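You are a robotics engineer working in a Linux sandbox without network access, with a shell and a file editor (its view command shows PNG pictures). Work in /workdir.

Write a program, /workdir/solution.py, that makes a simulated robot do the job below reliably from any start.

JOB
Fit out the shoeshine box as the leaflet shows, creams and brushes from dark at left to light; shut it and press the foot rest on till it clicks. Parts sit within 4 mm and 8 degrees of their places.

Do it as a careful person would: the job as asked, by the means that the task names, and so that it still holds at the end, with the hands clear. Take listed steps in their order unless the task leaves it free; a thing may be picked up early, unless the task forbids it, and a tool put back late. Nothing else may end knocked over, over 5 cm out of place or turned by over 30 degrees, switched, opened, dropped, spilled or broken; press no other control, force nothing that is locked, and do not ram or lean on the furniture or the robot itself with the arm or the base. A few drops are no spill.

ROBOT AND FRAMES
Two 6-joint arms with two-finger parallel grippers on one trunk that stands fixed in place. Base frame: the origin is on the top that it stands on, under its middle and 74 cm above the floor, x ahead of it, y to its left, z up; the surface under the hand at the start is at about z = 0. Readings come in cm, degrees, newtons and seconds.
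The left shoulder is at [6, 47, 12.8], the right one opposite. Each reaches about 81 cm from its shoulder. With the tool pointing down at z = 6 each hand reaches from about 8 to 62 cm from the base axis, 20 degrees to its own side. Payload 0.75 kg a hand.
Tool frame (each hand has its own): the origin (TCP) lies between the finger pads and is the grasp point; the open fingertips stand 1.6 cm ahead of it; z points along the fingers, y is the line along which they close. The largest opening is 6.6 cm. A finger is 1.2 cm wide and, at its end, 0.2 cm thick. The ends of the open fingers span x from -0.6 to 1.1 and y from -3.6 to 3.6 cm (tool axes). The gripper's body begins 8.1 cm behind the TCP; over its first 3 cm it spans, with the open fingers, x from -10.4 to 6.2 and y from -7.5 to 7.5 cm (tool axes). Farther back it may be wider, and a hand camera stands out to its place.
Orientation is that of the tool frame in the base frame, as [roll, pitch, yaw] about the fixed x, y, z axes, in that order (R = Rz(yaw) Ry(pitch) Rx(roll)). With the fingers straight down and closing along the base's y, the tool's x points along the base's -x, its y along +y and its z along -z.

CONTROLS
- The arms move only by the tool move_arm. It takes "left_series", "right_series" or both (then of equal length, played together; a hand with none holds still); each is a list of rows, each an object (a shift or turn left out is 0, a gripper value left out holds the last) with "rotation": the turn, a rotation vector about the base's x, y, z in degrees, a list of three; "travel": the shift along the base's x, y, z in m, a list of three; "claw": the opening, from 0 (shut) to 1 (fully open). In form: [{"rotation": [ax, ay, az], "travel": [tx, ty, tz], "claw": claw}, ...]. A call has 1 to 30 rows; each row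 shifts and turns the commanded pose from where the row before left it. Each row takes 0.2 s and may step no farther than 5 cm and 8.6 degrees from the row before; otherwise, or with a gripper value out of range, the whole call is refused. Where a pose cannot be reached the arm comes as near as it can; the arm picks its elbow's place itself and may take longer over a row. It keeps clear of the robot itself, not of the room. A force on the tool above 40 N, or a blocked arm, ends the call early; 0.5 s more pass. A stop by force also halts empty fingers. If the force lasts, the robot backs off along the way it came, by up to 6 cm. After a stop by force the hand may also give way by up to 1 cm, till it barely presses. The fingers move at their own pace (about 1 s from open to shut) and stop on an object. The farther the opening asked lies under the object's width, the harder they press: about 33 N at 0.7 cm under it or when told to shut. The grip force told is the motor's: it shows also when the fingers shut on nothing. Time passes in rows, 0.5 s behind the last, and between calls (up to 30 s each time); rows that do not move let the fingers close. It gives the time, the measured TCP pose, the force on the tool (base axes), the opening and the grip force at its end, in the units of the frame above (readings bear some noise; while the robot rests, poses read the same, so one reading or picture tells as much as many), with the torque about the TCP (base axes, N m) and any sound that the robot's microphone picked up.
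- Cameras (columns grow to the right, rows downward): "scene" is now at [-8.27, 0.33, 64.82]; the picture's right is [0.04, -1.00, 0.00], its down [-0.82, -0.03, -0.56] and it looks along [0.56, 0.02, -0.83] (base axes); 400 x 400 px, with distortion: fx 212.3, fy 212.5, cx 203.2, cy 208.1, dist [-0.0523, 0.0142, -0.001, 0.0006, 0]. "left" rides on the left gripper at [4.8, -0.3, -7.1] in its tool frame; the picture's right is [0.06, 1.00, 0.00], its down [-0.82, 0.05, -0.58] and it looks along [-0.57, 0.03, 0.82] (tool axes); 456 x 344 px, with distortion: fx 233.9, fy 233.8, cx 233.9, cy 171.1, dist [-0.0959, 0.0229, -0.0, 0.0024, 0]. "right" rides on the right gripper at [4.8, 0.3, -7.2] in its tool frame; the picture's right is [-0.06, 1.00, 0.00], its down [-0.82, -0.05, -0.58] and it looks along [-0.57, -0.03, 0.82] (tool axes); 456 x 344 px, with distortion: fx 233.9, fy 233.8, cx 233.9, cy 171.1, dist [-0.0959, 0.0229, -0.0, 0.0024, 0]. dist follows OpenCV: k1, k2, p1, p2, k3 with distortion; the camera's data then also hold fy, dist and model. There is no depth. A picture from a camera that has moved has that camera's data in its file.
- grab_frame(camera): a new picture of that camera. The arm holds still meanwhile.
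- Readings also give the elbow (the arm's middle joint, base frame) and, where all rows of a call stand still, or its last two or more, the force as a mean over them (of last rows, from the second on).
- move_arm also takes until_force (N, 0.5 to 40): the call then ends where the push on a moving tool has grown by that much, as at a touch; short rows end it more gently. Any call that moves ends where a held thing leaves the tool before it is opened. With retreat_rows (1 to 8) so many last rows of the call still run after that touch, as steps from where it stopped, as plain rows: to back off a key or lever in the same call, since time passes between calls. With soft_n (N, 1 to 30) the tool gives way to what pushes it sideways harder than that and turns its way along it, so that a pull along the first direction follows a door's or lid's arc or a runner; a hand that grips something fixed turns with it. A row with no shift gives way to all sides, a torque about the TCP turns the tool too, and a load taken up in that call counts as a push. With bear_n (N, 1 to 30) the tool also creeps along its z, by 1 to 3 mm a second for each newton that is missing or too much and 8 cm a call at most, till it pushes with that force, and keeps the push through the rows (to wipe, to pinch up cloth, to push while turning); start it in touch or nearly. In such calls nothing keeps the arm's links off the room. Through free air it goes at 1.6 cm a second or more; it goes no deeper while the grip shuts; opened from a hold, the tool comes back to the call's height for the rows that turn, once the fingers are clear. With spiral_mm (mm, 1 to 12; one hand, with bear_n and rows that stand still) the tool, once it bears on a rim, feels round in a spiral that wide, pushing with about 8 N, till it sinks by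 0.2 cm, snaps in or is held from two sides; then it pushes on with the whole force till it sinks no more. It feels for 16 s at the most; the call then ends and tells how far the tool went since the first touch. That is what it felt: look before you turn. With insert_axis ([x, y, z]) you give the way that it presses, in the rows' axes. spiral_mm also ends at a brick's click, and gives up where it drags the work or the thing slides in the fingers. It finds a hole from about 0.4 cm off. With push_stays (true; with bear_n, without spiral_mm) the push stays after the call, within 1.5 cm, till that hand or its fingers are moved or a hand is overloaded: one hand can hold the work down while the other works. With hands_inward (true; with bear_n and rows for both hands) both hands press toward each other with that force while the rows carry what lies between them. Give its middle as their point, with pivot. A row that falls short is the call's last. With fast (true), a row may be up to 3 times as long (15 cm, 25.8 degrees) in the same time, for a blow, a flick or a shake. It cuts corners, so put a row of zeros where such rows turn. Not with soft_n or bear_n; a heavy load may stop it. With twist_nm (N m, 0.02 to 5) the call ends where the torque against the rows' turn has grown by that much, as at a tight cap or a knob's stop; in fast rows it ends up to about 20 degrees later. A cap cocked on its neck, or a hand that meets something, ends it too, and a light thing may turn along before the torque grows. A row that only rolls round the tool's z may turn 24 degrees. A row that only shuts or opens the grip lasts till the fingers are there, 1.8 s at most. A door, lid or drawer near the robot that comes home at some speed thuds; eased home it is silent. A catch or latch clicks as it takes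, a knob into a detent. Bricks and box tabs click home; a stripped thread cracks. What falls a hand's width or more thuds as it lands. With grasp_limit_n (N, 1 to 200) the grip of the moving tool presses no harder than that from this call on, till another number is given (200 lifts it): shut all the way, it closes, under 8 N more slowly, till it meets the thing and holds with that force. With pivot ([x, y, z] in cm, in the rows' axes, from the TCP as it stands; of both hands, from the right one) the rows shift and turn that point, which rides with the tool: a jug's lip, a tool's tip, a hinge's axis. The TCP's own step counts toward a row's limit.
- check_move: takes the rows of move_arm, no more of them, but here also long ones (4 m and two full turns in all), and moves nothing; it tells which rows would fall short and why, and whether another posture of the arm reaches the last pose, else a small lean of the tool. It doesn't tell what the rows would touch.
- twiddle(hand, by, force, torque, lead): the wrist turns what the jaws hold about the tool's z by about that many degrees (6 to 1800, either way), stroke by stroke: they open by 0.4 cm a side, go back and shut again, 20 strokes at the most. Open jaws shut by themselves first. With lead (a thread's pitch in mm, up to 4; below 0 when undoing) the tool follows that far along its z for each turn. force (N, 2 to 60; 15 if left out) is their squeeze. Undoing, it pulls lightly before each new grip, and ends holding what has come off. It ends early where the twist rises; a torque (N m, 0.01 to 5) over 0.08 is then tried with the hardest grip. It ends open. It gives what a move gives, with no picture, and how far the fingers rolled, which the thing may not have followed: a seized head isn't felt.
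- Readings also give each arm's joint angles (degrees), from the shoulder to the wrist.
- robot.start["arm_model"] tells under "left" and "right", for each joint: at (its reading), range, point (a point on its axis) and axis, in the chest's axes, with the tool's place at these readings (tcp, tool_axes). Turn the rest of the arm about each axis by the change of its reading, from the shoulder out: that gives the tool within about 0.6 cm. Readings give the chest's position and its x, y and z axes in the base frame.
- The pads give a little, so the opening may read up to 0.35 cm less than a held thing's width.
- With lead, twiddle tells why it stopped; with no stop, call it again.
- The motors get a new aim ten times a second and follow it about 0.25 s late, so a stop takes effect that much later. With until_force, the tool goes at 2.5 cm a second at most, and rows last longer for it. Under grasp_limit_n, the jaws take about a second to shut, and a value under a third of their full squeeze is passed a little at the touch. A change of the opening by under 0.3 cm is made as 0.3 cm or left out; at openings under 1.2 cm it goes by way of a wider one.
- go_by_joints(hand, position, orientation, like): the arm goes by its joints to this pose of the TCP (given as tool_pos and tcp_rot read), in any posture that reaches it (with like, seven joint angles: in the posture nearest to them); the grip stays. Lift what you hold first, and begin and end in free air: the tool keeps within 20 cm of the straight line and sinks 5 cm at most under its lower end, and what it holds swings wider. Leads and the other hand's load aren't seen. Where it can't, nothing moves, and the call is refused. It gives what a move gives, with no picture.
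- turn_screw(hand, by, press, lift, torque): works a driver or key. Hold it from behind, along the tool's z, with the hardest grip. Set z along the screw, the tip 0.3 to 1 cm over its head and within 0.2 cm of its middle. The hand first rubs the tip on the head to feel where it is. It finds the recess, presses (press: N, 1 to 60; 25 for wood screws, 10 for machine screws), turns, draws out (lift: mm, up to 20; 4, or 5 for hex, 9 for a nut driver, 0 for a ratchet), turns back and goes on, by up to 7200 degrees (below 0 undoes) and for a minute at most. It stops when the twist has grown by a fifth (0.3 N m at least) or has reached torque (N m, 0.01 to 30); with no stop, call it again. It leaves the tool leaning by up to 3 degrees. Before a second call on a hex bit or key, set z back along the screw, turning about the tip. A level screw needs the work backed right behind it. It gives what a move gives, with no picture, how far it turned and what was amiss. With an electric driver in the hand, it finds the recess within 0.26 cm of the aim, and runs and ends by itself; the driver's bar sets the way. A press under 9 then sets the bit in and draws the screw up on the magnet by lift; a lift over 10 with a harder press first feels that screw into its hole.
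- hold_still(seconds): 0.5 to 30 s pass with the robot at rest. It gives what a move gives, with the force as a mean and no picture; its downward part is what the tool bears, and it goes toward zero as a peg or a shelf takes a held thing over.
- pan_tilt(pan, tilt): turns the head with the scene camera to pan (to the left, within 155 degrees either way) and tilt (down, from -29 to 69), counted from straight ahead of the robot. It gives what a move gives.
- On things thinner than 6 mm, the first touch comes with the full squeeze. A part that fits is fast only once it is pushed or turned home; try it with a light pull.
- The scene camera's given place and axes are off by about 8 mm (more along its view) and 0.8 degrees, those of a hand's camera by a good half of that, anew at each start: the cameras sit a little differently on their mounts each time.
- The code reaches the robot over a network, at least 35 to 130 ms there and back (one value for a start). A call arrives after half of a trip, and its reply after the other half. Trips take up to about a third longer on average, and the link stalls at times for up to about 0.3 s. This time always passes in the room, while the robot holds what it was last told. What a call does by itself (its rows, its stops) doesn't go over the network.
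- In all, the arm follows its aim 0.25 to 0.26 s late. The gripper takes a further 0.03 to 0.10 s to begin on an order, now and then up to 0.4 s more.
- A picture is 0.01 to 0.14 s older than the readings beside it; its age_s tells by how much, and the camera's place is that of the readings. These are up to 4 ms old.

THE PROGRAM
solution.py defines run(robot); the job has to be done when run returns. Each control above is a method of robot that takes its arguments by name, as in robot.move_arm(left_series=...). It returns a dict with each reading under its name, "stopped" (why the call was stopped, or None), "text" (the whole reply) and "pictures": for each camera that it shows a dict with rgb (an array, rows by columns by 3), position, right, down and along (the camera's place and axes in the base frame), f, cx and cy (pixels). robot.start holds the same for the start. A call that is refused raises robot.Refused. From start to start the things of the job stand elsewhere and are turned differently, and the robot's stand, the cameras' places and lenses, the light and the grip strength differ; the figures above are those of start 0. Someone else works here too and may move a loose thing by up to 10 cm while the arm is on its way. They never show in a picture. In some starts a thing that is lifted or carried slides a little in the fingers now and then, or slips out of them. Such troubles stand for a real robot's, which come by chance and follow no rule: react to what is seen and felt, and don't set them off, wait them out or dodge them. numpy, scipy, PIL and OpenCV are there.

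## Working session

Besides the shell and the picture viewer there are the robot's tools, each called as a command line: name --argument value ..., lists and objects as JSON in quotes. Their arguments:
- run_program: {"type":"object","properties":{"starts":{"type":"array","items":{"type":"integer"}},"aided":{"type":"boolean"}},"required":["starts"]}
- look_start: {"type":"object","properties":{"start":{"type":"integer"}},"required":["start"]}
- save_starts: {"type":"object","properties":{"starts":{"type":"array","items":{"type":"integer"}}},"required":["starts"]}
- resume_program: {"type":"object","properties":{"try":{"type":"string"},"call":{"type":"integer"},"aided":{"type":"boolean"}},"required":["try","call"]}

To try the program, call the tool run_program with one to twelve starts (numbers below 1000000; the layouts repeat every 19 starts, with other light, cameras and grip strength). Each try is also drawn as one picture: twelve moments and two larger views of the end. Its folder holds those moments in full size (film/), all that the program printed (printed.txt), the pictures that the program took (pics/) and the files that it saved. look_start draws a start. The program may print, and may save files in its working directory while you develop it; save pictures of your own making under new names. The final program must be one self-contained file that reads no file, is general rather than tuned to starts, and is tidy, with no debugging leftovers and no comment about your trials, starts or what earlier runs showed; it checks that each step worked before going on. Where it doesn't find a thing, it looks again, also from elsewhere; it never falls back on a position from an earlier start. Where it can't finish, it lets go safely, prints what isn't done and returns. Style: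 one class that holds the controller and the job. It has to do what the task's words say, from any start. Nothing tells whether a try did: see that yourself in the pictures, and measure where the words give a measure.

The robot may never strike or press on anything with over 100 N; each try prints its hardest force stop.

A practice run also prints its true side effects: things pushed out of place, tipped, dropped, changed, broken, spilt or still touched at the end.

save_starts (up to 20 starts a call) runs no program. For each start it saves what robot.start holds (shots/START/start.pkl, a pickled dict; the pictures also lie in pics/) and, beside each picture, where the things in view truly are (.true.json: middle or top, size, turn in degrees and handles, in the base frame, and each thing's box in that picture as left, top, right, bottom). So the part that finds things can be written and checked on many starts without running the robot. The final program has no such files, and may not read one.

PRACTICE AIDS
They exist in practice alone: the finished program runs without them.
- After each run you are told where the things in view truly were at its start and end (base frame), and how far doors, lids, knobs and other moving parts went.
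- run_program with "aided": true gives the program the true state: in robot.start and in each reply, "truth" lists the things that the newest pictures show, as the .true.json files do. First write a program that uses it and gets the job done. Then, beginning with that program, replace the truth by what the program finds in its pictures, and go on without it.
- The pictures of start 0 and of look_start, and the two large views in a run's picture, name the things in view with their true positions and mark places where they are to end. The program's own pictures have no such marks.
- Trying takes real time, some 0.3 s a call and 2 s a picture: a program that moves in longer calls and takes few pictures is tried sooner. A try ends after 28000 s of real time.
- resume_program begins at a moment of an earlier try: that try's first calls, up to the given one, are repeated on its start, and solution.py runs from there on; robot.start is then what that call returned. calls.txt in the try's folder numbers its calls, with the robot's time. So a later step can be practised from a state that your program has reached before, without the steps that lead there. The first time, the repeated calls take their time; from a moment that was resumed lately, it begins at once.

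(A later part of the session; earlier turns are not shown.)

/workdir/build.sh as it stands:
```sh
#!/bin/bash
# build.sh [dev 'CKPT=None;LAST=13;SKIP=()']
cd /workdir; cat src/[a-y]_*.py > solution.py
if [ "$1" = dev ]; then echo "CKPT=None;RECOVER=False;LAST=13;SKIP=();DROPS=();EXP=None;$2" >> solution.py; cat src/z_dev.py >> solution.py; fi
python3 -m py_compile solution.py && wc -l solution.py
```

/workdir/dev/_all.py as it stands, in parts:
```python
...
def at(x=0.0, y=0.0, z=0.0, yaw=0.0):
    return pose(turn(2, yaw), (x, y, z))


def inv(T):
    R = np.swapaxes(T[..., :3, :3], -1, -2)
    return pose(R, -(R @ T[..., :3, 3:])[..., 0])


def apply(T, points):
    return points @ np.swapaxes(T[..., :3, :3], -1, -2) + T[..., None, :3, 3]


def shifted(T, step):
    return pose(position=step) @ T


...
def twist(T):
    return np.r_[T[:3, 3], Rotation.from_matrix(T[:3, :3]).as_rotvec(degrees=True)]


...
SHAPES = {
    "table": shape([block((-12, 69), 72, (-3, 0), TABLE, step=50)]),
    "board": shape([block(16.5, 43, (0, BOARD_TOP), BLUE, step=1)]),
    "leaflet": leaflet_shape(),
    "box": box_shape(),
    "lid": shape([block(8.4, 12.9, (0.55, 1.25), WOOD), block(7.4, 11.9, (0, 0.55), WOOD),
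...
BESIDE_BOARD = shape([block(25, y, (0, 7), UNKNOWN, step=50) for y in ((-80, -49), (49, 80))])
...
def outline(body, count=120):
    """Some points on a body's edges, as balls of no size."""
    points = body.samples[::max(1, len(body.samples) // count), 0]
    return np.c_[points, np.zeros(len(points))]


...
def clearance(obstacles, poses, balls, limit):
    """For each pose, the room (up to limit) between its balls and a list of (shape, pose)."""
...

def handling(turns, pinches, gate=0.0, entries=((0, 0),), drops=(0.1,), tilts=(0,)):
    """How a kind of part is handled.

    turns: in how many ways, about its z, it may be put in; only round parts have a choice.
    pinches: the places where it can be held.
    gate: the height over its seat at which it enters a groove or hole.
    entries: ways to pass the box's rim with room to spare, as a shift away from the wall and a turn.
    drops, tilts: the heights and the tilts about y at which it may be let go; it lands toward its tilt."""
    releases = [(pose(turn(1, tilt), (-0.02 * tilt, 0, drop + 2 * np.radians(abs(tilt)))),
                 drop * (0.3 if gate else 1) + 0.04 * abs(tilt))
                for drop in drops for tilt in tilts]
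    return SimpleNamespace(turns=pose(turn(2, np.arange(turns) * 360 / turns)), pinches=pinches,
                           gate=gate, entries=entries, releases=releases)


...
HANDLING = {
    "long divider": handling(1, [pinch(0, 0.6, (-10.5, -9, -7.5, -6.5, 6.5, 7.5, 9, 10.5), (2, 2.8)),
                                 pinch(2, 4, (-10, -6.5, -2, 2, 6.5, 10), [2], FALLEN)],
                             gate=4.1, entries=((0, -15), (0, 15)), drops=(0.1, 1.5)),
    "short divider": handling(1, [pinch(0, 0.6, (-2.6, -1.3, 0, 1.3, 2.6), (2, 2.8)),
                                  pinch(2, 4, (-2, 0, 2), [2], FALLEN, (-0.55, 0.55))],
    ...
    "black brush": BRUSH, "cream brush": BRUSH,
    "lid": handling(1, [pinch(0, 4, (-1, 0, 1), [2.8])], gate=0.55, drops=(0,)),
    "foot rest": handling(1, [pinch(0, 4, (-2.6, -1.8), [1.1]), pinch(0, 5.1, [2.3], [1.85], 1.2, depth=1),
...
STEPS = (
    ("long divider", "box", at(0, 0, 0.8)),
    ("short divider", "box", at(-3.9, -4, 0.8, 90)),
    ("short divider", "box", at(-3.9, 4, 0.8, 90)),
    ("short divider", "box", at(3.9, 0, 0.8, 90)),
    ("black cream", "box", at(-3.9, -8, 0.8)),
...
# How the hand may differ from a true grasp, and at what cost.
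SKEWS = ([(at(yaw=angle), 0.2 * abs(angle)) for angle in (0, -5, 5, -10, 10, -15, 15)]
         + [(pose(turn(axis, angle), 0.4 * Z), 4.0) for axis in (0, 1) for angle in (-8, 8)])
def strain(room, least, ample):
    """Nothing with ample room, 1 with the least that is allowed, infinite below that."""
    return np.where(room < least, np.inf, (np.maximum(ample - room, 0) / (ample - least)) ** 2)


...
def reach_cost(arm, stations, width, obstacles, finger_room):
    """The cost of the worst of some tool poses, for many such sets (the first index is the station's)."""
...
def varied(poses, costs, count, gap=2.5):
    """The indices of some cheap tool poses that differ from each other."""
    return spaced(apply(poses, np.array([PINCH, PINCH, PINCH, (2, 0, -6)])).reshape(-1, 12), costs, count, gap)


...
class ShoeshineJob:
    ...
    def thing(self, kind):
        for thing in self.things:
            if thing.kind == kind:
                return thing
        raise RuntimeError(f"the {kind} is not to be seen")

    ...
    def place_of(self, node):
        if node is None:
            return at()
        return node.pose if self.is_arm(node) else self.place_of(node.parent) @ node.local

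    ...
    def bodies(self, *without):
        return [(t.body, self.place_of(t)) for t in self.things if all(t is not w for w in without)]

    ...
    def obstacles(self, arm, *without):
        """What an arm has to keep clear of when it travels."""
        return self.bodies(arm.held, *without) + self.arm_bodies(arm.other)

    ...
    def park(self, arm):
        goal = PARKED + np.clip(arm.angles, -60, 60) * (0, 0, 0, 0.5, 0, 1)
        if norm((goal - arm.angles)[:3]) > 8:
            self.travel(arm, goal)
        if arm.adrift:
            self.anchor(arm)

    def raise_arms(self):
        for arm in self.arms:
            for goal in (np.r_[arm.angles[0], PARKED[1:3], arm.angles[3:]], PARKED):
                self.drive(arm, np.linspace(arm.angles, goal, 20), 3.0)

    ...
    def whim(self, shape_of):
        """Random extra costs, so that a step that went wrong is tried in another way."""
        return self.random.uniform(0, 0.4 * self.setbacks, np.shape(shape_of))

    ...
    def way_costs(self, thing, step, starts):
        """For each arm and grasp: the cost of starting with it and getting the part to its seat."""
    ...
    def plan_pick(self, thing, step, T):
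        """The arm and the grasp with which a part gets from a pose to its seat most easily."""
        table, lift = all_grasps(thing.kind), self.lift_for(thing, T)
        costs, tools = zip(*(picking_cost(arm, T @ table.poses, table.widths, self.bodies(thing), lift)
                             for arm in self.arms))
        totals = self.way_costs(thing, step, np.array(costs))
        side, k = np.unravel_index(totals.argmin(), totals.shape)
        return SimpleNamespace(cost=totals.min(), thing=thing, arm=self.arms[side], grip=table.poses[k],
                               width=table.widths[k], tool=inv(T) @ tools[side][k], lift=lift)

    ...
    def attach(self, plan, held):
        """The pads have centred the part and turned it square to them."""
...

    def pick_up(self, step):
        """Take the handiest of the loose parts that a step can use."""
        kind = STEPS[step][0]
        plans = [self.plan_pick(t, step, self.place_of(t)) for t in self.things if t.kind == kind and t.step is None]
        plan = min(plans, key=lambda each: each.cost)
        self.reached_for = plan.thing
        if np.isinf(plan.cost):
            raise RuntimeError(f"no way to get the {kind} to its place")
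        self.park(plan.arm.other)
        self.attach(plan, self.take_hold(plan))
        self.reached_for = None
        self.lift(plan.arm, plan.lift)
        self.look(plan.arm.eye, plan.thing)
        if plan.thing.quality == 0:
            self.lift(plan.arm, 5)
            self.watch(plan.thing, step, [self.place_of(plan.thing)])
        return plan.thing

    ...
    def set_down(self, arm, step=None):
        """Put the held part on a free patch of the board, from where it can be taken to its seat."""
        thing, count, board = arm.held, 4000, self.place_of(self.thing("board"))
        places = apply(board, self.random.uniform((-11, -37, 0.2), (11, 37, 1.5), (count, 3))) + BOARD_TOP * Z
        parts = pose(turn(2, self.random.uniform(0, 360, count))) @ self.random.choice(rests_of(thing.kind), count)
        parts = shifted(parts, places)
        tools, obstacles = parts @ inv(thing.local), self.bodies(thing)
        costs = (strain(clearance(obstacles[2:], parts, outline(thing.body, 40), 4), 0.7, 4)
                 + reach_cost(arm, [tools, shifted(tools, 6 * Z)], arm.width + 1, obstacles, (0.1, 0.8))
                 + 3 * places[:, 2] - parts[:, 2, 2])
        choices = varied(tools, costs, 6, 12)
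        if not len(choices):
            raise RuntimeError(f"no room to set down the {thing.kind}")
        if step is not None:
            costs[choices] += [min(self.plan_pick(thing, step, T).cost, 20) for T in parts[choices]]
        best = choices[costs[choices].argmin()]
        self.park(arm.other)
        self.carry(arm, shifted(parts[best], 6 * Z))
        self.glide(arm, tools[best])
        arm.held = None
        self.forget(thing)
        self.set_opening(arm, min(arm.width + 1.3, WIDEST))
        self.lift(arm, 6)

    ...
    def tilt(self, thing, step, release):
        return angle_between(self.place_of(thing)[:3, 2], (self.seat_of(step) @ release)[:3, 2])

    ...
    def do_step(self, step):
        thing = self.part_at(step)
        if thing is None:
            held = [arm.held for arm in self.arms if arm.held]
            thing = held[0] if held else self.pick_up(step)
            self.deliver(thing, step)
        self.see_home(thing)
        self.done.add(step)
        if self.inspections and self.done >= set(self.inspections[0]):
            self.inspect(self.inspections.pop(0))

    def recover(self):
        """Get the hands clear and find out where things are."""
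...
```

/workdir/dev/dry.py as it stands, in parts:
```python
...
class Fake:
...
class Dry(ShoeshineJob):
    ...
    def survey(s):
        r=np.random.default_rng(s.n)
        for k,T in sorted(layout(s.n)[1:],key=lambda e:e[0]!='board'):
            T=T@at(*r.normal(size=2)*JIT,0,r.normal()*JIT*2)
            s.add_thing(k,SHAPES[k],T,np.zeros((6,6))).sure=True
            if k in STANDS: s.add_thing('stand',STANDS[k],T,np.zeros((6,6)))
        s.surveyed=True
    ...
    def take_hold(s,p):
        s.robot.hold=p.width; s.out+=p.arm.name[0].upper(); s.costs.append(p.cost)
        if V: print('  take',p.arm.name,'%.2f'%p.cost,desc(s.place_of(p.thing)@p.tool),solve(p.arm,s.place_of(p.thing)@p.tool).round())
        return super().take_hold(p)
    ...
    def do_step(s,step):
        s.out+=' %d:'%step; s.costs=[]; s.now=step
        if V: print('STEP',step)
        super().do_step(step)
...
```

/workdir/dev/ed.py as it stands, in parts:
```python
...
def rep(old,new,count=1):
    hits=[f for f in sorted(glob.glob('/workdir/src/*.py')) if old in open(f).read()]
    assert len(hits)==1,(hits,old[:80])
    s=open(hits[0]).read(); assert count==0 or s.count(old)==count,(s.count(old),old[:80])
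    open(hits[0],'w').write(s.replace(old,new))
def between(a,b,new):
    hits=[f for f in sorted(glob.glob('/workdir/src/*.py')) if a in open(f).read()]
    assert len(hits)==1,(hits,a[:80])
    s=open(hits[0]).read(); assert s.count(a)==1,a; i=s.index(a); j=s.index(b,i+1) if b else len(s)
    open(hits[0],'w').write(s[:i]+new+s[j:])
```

```bash
cd /workdir && cat dev/ed.py; cat src/d_find.py
```

```text
import glob
def rep(old,new,count=1):
    hits=[f for f in sorted(glob.glob('/workdir/src/*.py')) if old in open(f).read()]
    assert len(hits)==1,(hits,old[:80])
    s=open(hits[0]).read(); assert count==0 or s.count(old)==count,(s.count(old),old[:80])
    open(hits[0],'w').write(s.replace(old,new))
def between(a,b,new):
    hits=[f for f in sorted(glob.glob('/workdir/src/*.py')) if a in open(f).read()]
    assert len(hits)==1,(hits,a[:80])
    s=open(hits[0]).read(); assert s.count(a)==1,a; i=s.index(a); j=s.index(b,i+1) if b else len(s)
    open(hits[0],'w').write(s[:i]+new+s[j:])


# ---------------------------------------------------------- finding things

# The rounds of a search: the stride as a share of the body's size, the samples on it, the poses kept.
ROUNDS = ((0.16, 60, 40), (0.09, 100, 24), (0.05, 150, 12), (0.025, 250, 6), (0, 400, 1))


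def grid(low, high, step):
    return np.stack(np.meshgrid(*(np.arange(a, b, step) for a, b in zip(low, high))), -1).reshape(-1, 2)


def misfit(cam, pixels, colour):
    """How the colours at some pixels differ from the expected ones, and the usual spread of that."""
    column, row = np.round(pixels).astype(int).T
    error = np.log(cam.image[row, column]) @ OPPONENT - COLOURS[colour, :3]
    error[:, 1] -= COLOURS[colour, 6] * error[:, 0]
    return error - cam.tint, COLOURS[colour, 3:6]


def likelihood(cam, pixels, colour):
    """Log density of the colours at some pixels, with a floor for whatever is not modelled."""
    error, usual = misfit(cam, pixels, colour)
    return np.log(np.exp(-0.5 * ((error / usual) ** 2).sum(-1)) / usual.prod(-1) + 12)


def seen_from(view, items):
    return [(body, T) for (body, _), T in zip(items, inv(view) @ np.array([T for _, T in items]))]


def balance(cam, items):
    """Estimate the picture's exposure and colour cast from the things that are known."""
    pixels = grid((4, 4), cam.size - 4, 8)
    colour = cast(items, rays(cam, pixels))[1]
    known = (colour != UNKNOWN) & (colour != ROBOT)
    for slack in (3, 2, 1.5, 1):
        error, usual = misfit(cam, pixels[known], colour[known])
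        weight = np.exp(-0.5 * ((error / usual / slack) ** 2).sum(1))[:, None] / usual ** 2
        prior = 30 / np.array([0.25, 0.07, 0.02]) ** 2
        cam.tint = cam.tint + ((weight * error).sum(0) - prior * cam.tint) / (weight.sum(0) + prior)


def evidence(cam, body, T, others):
    """Compare the picture with and without a body.

    Gives the mean gain in log likelihood, the number of pixels, and the share of it that shows."""
    points = apply(T, body.corners)
    pixels = np.clip(project(cam, points), 0, cam.size - 1)
    low, high = pixels.min(0), pixels.max(0)
    step = max(1, round(np.sqrt(np.prod(high - low) / 1200)))
    pixels = grid(np.ceil(low), high, step)
    directions = rays(cam, pixels)
    depth, colour, _ = cast([(body, T)], directions)
    pixels, directions, depth, colour = (v[colour != UNKNOWN] for v in (pixels, directions, depth, colour))
    behind, other, _ = cast(others, directions)
    shows = depth < behind + 0.05
    gain = likelihood(cam, pixels[shows], colour[shows]) - likelihood(cam, pixels[shows], other[shows])
    inside = in_picture(cam, apply(T, body.samples[::3, 0]), 0).mean()
    return SimpleNamespace(gain=gain.sum() / (len(gain) + 1), pixels=len(gain) * step ** 2,
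                           share=inside * len(gain) / (len(shows) + 1))


def sight(cam, view, others):
    """A picture taken from a pose, with what is known to be in it, in the camera's frame.

    For every second pixel it tells how much better each colour explains it than the known things do."""
    balance(cam, others)
    pixels = grid((0, 0), cam.size, 2)
    directions = rays(cam, pixels)
    depth, colour, _ = cast(others, directions)
    gains = np.array([likelihood(cam, pixels, each) for each in range(ROBOT)]) - likelihood(cam, pixels, colour)
    return SimpleNamespace(cam=cam, view=view, others=others, directions=directions, depth=depth,
                           gains=gains * (colour != ROBOT))


def skin(body, random, count=500):
    """Evenly spread points on a body's surface, with their normals and colours."""
    triangles, normals = (np.vstack([getattr(s, key) for s in body.solids]) for key in ("triangles", "normals"))
    colours = np.concatenate([[s.colour] * len(s.normals) for s in body.solids])
    areas = norm(np.cross(triangles[:, 1] - triangles[:, 0], triangles[:, 2] - triangles[:, 0]))
    k = random.choice(len(areas), count, p=areas / areas.sum())
    points = np.einsum("nk,nkj->nj", random.dirichlet((1, 1, 1), count), triangles[k])
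    bare = np.min([distance(s, points + 0.05 * normals[k]) for s in body.solids], 0) > 0
    return SimpleNamespace(points=points[bare], normals=normals[k][bare], colours=colours[k][bare])


def colour_scores(seen, surface, poses, count):
    """How much of a picture a body would explain at each of many poses."""
    poses = inv(seen.view) @ poses
    points = apply(poses, surface.points[:count])
    ranges = norm(points)
    facing = -(surface.normals[:count] @ np.swapaxes(poses[:, :3, :3], 1, 2) * points).sum(-1) / ranges
    cells = np.round(project(seen.cam, points) / 2).astype(int)
    size = (seen.cam.size + 1) // 2
    inside = ((cells >= 0) & (cells < size)).all(-1) & (points[..., 2] > 2)
    cells = (cells[..., 1] * size[0] + cells[..., 0]) * inside
    shows = inside & (ranges < seen.depth[cells] + 0.8) & (facing > 0)
    return (seen.gains[surface.colours[:count], cells] * shows * facing / ranges ** 2).mean(1)


def guesses(seen, surface, attitudes_of, ground, random):
    """Random poses that put a body where the picture has its colours; it lies on z = 0, as if on the ground."""
    eye, directions = seen.view[:3, 3], seen.directions @ seen.view[:3, :3].T
    floors = ground(eye + seen.depth[:, None] * directions, 6)
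    weights = np.maximum(seen.gains - 1, 0)[surface.colours[:30]].mean(0) * np.isfinite(floors) + 1e-12
    seeds = random.choice(len(weights), 5000, p=weights / weights.sum())
    poses = pose(turn(2, random.uniform(0, 360, len(seeds)))) @ random.choice(attitudes_of, len(seeds))
    anchors = apply(poses, random.choice(surface.points, (len(seeds), 1)))[:, 0]
    reach = (anchors[:, 2] + np.maximum(floors[seeds], 0) - eye[2]) / np.minimum(directions[seeds, 2], -0.05)
    return shifted(poses, (eye + reach[:, None] * directions[seeds] - anchors) * (1, 1, 0))


def candidates(sights, body, rests, ground, count, free=False):
    """The likeliest poses of a body in some attitudes on the ground; if free, it may lean in any way."""
    random, size = np.random.default_rng(0), norm(body.half)
    surface = skin(body, random)
    poses = np.vstack([guesses(seen, surface, rests, ground, random) for seen in sights])
    for stride, samples, kept in np.repeat(ROUNDS, [1 + 2 * free] * 4 + [1], 0):
        centres = apply(poses, body.centre[None])[:, 0]
        floors = ground(centres, 0)
        laid = shifted(poses, np.maximum(floors, 0)[:, None] * Z)
        costs = -sum(colour_scores(seen, surface, laid, int(samples)) for seen in sights)
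        marks = np.c_[centres, 0.3 * np.abs(poses[:, :3, :3] @ body.half)]
        best = spaced(marks, np.where(np.isfinite(floors) & (costs < 0), costs, np.inf), max(kept, count), 0.3 * size)
        if not stride or not len(best):
            return laid[best[:count]]
        steps = random.normal(size=(30, len(best), 6)) * stride * (np.arange(30) > 0)[:, None, None]
        poses = displaced(body, poses[best], steps * (size, size, size * free, 80 * free, 80 * free, 80))


@lru_cache(maxsize=None)
def rests_of(kind):
    """The poses in which a part can lie on the plane z = 0; half of them are upright."""
    body = SHAPES[kind]
    planes = np.unique(np.round(ConvexHull(body.corners).equations, 3) + 0.0, axis=0)
    gaps = planes[:, :3] @ body.centre + planes[:, 3]
    feet = body.centre - gaps[:, None] * planes[:, :3]
    outside = (feet @ planes[:, :3].T + planes[:, 3] + 0.01 > 0).sum(1) > 1
    rests = [pose(Rotation.align_vectors(-Z, plane[:3])[0].as_matrix(), -plane[3] * Z) for plane in planes[~outside]]
    return np.array(rests + [at()] * len(rests))


def displaced(body, T, steps):
    """The poses of a body after shifts and turns about its middle, given in the base's axes."""
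    centre = apply(T, body.centre[None])[..., 0, :]
    turns = Rotation.from_rotvec(steps[..., 3:].reshape(-1, 3), degrees=True).as_matrix()
    turned = pose(turns.reshape(*steps.shape[:-1], 3, 3)) @ shifted(T, -centre)
    return shifted(turned, centre + steps[..., :3]).reshape(-1, 4, 4)


def turned_round(body, T):
    return displaced(body, T, np.array([0, 0, 0, 0, 0, 180]))[0]


def apart(body, first, second):
    """How far two poses of a body differ, leaving aside turns in which it looks the same."""
    return norm(apply(first, body.corners)[:, None] - apply(second, body.corners)).min(1).max()


def flips_of(body):
    """No turn, and the half turns about a body's own axes."""
    return at(*body.centre) @ pose([np.eye(3), *(turn(axis, 180) for axis in range(3))]) @ at(*-body.centre)


def flip_toward(body, T, former, whims=np.zeros(4)):
    """Of the flips that leave a body looking the same, the one that brings its pose nearest to a former one."""
    flips = flips_of(body)
    nearness = np.trace((inv(former) @ T @ flips)[:, :3, :3], axis1=1, axis2=2) + whims
    return flips[np.where([apart(body, flip, at()) < 0.3 for flip in flips], nearness, -np.inf).argmax()]


def polish(seen, body, T):
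    """Slide a body to where its outline covers most of what is unexplained."""
    W, size = inv(seen.view), norm(body.half)
    cells = rays_near(seen.directions, apply(W @ T, body.centre)[0], 1.3 * size)
    cells = np.random.default_rng(0).permutation(cells)[:5000]

    def covered(place):
        depth, colour, _ = cast([(body, W @ place)], seen.directions[cells])
        return seen.gains[colour, cells] @ ((colour != UNKNOWN) & (depth < seen.depth[cells] + 0.5))

    best, stride, ways = covered(T), 0.1, np.diag([size, size, 0, 0, 0, 60])[[0, 1, 5]]
    for _ in range(20):
        trials = displaced(body, T, np.r_[ways, -ways] * stride)
        scores = [covered(trial) for trial in trials]
        if max(scores) > best:
            best, T = max(scores), trials[np.argmax(scores)]
        elif stride < 0.03:
            break
        else:
            stride /= 2
    return T


def spaced(marks, costs, count, gap):
    """The indices of some cheap choices whose marks lie apart."""
    costs, chosen = costs.copy(), []
    while len(chosen) < count and np.isfinite(costs.min()):
        chosen.append(costs.argmin())
        costs[norm(marks - marks[chosen[-1]]) < gap] = np.inf
    return np.array(chosen, int)


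def lying(body, T, doubt):
    """The covariance of a body's pose from its doubt along and about the base's axes."""
    return spread(doubt, inv(T) @ at(*apply(T, body.centre)[0]))


def judge(seen, body, rest, doubt=None):
    """Fit a body near a pose in the base frame, and rate the fit by its edges and its colours."""
    slack = 0.3 + 0.03 * norm(body.half)
    covariance = lying(body, rest, doubt or (slack, slack, 0.3, 1.2, 1.2, 4))
    fit = align(seen.cam, body, inv(seen.view) @ rest, covariance, seen.others)
    if fit:
        fit.rest, fit.place, fit.seen = rest, seen.view @ fit.pose, evidence(seen.cam, body, fit.pose, seen.others)
        fit.score = fit.quality ** 2 * np.clip(fit.seen.gain + 0.5, 0, 4) * np.sqrt(fit.seen.pixels)
    return fit


def find(seen, body, rests, ground):
    """The best fit of a body that rests somewhere in a picture, tried both ways round."""
    fits, size = [], norm(body.half)
    for rank, T in enumerate(candidates([seen], body, rests, ground, 3)):
        for rest in (T, turned_round(body, T)):
            fits.append(judge(seen, body, polish(seen, body, rest) if size > 20 or not rank else rest))
    return max(filter(None, fits), key=lambda fit: fit.score, default=None)


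def judge_together(sights, body, T, ground, free):
    """Fit a body near a pose to several pictures, and rate it by all of them and by how well it lies."""
    doubt = np.array((0.4, 0.4, 0.4, 5, 5, 5) if free else (0.4, 0.4, 0.02, 0.2, 0.2, 5))
    blur = (0.08, 0.08, 0.08, 0.5, 0.5, 0.5)
    for share in (1, 0.5):
        covariance = lying(body, T, share * doubt)
        for seen in sights:
            fit = align(seen.cam, body, inv(seen.view) @ T, covariance + lying(body, T, blur), seen.others)
            if fit and fit.quality > 0.25:
                step, covariance = learnt(covariance, np.eye(6), fit.root, fit.u, fit.information)
                T = T @ motion(step)
    fits = [fit for seen in sights if (fit := judge(seen, body, T, blur)) and fit.seen.pixels > 40]
    good = [fit.score for fit in fits if fit.quality > 0.38 and fit.seen.gain > 0.3 and fit.seen.share > 0.3]
    corners = apply(T, body.corners)
    sunk = (ground(corners, 0) - corners[:, 2]).max() > 0.3
    prior = 0.5 if sunk else 0.85 if free else 1.1 if T[2, 2] > 0.99 else 1
    return SimpleNamespace(rest=T, place=T, score=prior * sum(fit.score for fit in fits), views=len(fits),
                           promising=sum(good) > 15, sure=len(good) > 1 and sum(good) > 30)


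def find_together(sights, body, rests, ground):
    """The best fit to several pictures of a body that may have fallen in any way."""
    leans = Rotation.random(300, random_state=0).as_matrix()
    leans = pose(leans, np.outer(np.linspace(0, 3, 300) - (leans[:, 2] @ body.corners.T).min(1), Z))
    fits = []
    for free, starts in ((False, rests), (True, leans))[:1 + (len(rests) > 1)]:
        for T in candidates(sights, body, starts, ground, 4, free):
            twins = [T, turned_round(body, T), *(T @ flips_of(body)[1:] if len(rests) > 1 else ())]
            fits += [judge_together(sights, body, twin, ground, free) for k, twin in enumerate(twins)
                     if all(apart(body, twin, other) > 0.3 for other in twins[:k])]
    return max(fits, key=lambda fit: fit.score, default=None)


def convincing(fit, kind, strictness=1.0):
    least = 0.33 if kind == "leaflet" else 0.3 + 0.1 * strictness
    return (bool(fit) and fit.quality > least and fit.seen.gain > 0.3 and fit.seen.share > 0.55
            and fit.score > 20 * strictness)
```

```bash
cd /workdir && cat > dev/p1.py <<'E'
from ed import *
rep('''SKEWS = ([(at(yaw=angle), 0.2 * abs(angle)) for angle in (0, -5, 5, -10, 10, -15, 15)]''',
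'''SKEWS = ([(at(yaw=side * angle), cost) for angle, cost in ((0, 0), (5, 1), (10, 3), (15, 6)) for side in (-1, 1)][1:]''')
rep('''def handling(turns, pinches, gate=0.0, entries=((0, 0),), drops=(0.1,), tilts=(0,)):''',
'''def handling(turns, pinches, gate=0.0, entries=((0, 0),), drops=(0.1,), tilts=(0,), awkward=np.inf):''')
rep('''it may be let go; it lands toward its tilt."""''','''it may be let go; it lands toward its tilt.
    awkward: the cost of a plan from which on the part is first set down in a better place."""''')
rep('''gate=gate, entries=entries, releases=releases)''','''gate=gate, entries=entries, releases=releases, awkward=awkward)''')
rep('''gate=0.55, drops=(0,)),''','''gate=0.55, drops=(0,), awkward=1.5),''')
rep('''        """The arm and the grasp with which a part gets from a pose to its seat most easily."""''',
'''        """The arm and the grasp with which a part gets from a pose to a step's seat, if any, most easily."""''')
rep('''        totals = self.way_costs(thing, step, np.array(costs))
        side, k''','''        costs = np.array(costs)
        totals = costs + table.costs + self.whim(costs) if step is None else self.way_costs(thing, step, costs)
        side, k''')
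between('''    def pick_up(self, step):''','''        self.park(plan.arm.other)
        self.attach(plan, self.take_hold(plan))
        self.reached_for = None''','''    def handiest(self, kind, step=None):
        """The cheapest plan for any of the loose parts of a kind."""
        loose = [thing for thing in self.things if thing.kind == kind and thing.step is None]
        return min((self.plan_pick(thing, step, self.place_of(thing)) for thing in loose), key=lambda plan: plan.cost)

    def fetch(self, step):
        """Take a part for a step; if it lies awkwardly, it is first set down elsewhere."""
        kind = STEPS[step][0]
        plan = self.handiest(kind, step)
        if plan.cost >= HANDLING[kind].awkward:
            self.set_down(self.pick_up(self.handiest(kind), step).parent, step)
            self.recover()
            plan = self.handiest(kind, step)
        return self.pick_up(plan, step)

    def pick_up(self, plan, step):
        self.reached_for = plan.thing
        if np.isinf(plan.cost):
            raise RuntimeError(f"no way to get the {plan.thing.kind} to its place")
''')
rep('''held[0] if held else self.pick_up(step)''','''held[0] if held else self.fetch(step)''')
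rep('''        tools, obstacles = parts @ inv(thing.local), self.bodies(thing)
''','''        tools, obstacles = parts @ inv(thing.local), self.bodies(thing) + [(BESIDE_BOARD, board)]
''')
rep('''varied(tools, costs, 6, 12)''','''varied(tools, costs, 10, 9)''')
E
cd dev && python3 p1.py && (JIT=.3 python3 dry.py 0 1 2 3 4 5 6 7 8 9 > /tmp/d1.txt 2>&1 & JIT=.3 python3 dry.py 10 11 12 13 14 15 16 17 18 > /tmp/d2.txt 2>&1; wait); cat /tmp/d1.txt /tmp/d2.txt
```

```text
0  0:RL(4.9) 1:LRLR(8.0) 2:L(0.2) 3:LR(4.6 d1.5) 4:LRLR(8.5) 5:L(0.8) 6:L(0.8) 7:LR(4.5) 8:L(1.4 d0.7) 9:RR(0.0) 10:L(2.1) 11:L(0.2) 12:L(0.2) 13:LR(3.9) | arm 2.6@2 palm 0.7@3 t 780 pics 182 cpu 49
1  0:RL(5.3) 1:LRLR(8.0) 2:L(0.1) 3:LR(5.5 d1.5) 4:LRLR(8.5) 5:L(0.5) 6:L(0.8) 7:LR(5.1 d0.7) 8:L(1.4 d0.7) 9:RR(0.0) 10:L(2.0) 11:L(0.2) 12:L(0.2) 13:LR(3.9) | arm 2.5@5 palm 0.5@3 t 774 pics 182 cpu 31
2  0:RL(5.0) 1:L(0.7 d1.5) 2:L(0.0) 3:L(0.6) 4:LRLR(8.5) 5:L(0.3) 6:L(0.8) 7:L(2.4 d1.2) 8:L(1.3 d0.7) 9:RR(0.0) 10:L(2.1) 11:L(0.2) 12:L(0.2) 13:LR(3.9) | arm 2.3@1 palm 1.3@10 t 673 pics 162 cpu 28
3  0:RL(5.7) 1:LRLR(8.0) 2:L(0.6 d1.5) 3:LR(5.4 d1.5) 4:LRLR(8.5) 5:L(0.8) 6:L(0.8) 7:LR(4.4) 8:L(1.4 d0.7) 9:RR(0.0) 10:L(1.8) 11:L(0.2) 12:L(0.2) 13:LR(3.9) | arm 2.3@5 palm 1.2@0 t 786 pics 182 cpu 31
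4  0:RL(5.4) 1:LRLR(8.0) 2:L(0.2) 3:LR(5.5 d1.5) 4:LRLR(8.5) 5:L(1.3) 6:L(0.8) 7:LR(4.7 d0.7) 8:L(1.5 d0.7) 9:RR(0.0) 10:L(2.5) 11:L(0.2) 12:L(0.2) 13:LR(3.9) | arm 2.8@2 palm 1.0@3 t 779 pics 182 cpu 30
5  0:RL(5.3) 1:LRLR(8.0) 2:L(0.2) 3:LR(5.8 d1.5) 4:LRLR(8.5) 5:L(0.6) 6:L(0.8) 7:LR(4.5 d0.7) 8:L(1.4 d0.7) 9:RR(0.0) 10:L(1.9) 11:L(0.2) 12:L(0.2) 13:LR(3.8) | arm 2.5@2 palm 0.8@3 t 769 pics 182 cpu 30
6  0:RL(5.1) 1:LRLR(8.0) 2:L(0.0) 3:L(1.1 d1.5) 4:LRLR(8.5) 5:L(0.4) 6:L(0.8) 7:LR(4.5 d0.7) 8:L(1.4 d0.7) 9:RR(0.0) 10:L(1.8) 11:L(0.2) 12:L(0.2) 13:LR(3.9) | arm 2.4@3 palm 1.4@3 t 761 pics 178 cpu 29
7  0:RL(5.2) 1:LRLR(8.0) 2:L(0.1) 3:LR(6.3 d1.5) 4:LRLR(8.5) 5:L(0.9) 6:L(0.8) 7:LR(4.4 d0.7) 8:L(1.5 d0.7) 9:RR(0.0) 10:L(2.4) 11:L(0.2) 12:L(0.2) 13:LR!w2(3.8) | arm 2.0@5 palm 0.7@3 t 763 pics 182 cpu 30
8  0:RL(5.6) 1:LRLR(8.0) 2:L(0.9 d1.5) 3:LR(5.2 d1.5) 4:LRLR(8.5) 5:LRLR(8.1) 6:L(1.0) 7:LR(4.4 d0.7) 8:L(1.9 d1.2) 9:RR(0.0) 10:L(2.1) 11:L(0.2) 12:L(0.2) 13:LR!w2(3.8) | arm 1.7@2 palm 1.0@3 t 856 pics 194 cpu 41
9  0:RL(5.2) 1:LRLR(8.0) 2:L(0.0) 3:L(1.0 d1.5) 4:LRLR(8.5) 5:L(0.4) 6:L(0.8) 7:LR(5.3 d0.7) 8:L(1.4 d0.7) 9:RR(0.0) 10:L(2.5) 11:L(0.2) 12:L(0.2) 13:LR!w2(3.9) | arm 2.3@11 palm 1.3@10 t 751 pics 178 cpu 24
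10  0:RL(4.9) 1:LRLR(8.0) 2:L(0.1) 3:LR(5.6 d1.5) 4:LRLR(8.5) 5:L(0.8) 6:L(0.8) 7:LR(4.6 d0.7) 8:L(1.4 d0.7) 9:RR(0.0) 10:L(1.7) 11:L(0.2) 12:L(0.2) 13:LR(3.9) | arm 2.6@2 palm 1.2@3 t 760 pics 182 cpu 51
11  0:RL(4.9) 1:LRLR(8.0) 2:L(0.2) 3:LR(5.5 d1.5) 4:LRLR!w2(8.5) 5:L(0.7) 6:L(0.8) 7:LR(4.8 d0.7) 8:L(1.4 d0.7) 9:RR(0.0) 10:L(2.8) 11:L(0.2) 12:L(0.2) 13:LR!w2(3.9) | arm 2.6@2 palm 1.2@3 t 780 pics 182 cpu 30
12  0:RL(5.4) 1:LRLR(8.0) 2:L(0.2) 3:LR(6.2 d1.5) 4:LRLR(8.5) 5:L(0.7) 6:L(0.8) 7:LR(5.0 d0.7) 8:L(1.4 d0.7) 9:RR(0.0) 10:L(2.5) 11:L(0.2) 12:L(0.2) 13:LR!w2(3.9) | arm 2.6@2 palm 1.2@3 t 769 pics 182 cpu 31
13  0:RL(5.6) 1:LRLR(8.0) 2:L(0.8 d1.5) 3:LR(4.8 d1.5) 4:LRLR(8.5) 5:L(2.2 d0.5) 6:L(0.9) 7:LR(5.2 d0.7) 8:L(2.0 d1.2) 9:RR(0.0) 10:L(2.0) 11:L(0.2) 12:L(0.2) 13:LR!w2(3.9) | arm 1.2@5 palm 0.7@10 t 803 pics 182 cpu 30
14  0:RL(5.1) 1:LRLR(8.0) 2:L(0.1) 3:LR(5.1 d1.5) 4:LRLR!w2(8.5) 5:L(0.4) 6:L(0.8) 7:L(3.4 d1.2) 8:L(1.3 d0.7) 9:RR(0.0) 10:L(3.2) 11:L(0.2) 12:L(0.2) 13:LR(3.9) | arm 2.8@2 palm 0.7@10 t 775 pics 178 cpu 29
15  0:RL(5.4) 1:LRLR(8.0) 2:L(0.0) 3:L(1.0 d1.5) 4:LRLR!w2(8.5) 5:L(0.3) 6:L(0.8) 7:LR(4.8 d0.7) 8:L(1.4 d0.7) 9:RR(0.0) 10:L(1.7) 11:L(0.2) 12:L(0.2) 13:LR(4.3) | arm 2.6@1 palm 1.2@0 t 753 pics 178 cpu 30
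16  0:RL(4.9) 1:LRLR(8.0) 2:L(0.1) 3:LR(8.2 d1.5) 4:LRLR(8.5) 5:L(0.6) 6:L(0.8) 7:LR(4.9 d0.7) 8:L(1.4 d0.7) 9:RR(0.0) 10:L(2.3) 11:L(0.2) 12:L(0.2) 13:LR(3.9) | arm 2.0@5 palm 1.2@3 t 768 pics 182 cpu 30
17  0:RL(5.2) 1:LRLR(8.0) 2:L(0.1) 3:L(1.3 d1.5) 4:LRLR(8.5) 5:L(0.6) 6:L(0.8) 7:LR(4.6 d0.7) 8:L(1.4 d0.7) 9:RR(0.0) 10:L(3.7) 11:L(0.2) 12:L(0.2) 13:LR(3.9) | arm 2.6@3 palm 1.3@10 t 789 pics 178 cpu 29
18  0:RL(5.9) 1:LRLR(8.0) 2:L(0.1) 3:LR(5.6 d1.5) 4:LRLR(8.5) 5:L(0.4) 6:L(0.8) 7:L(2.7 d1.2) 8:L(1.3 d0.7) 9:RR(0.0) 10:L(1.7) 11:L(0.2) 12:L(0.2) 13:LR(3.9) | arm 2.6@2 palm 1.2@3 t 738 pics 178 cpu 31
```

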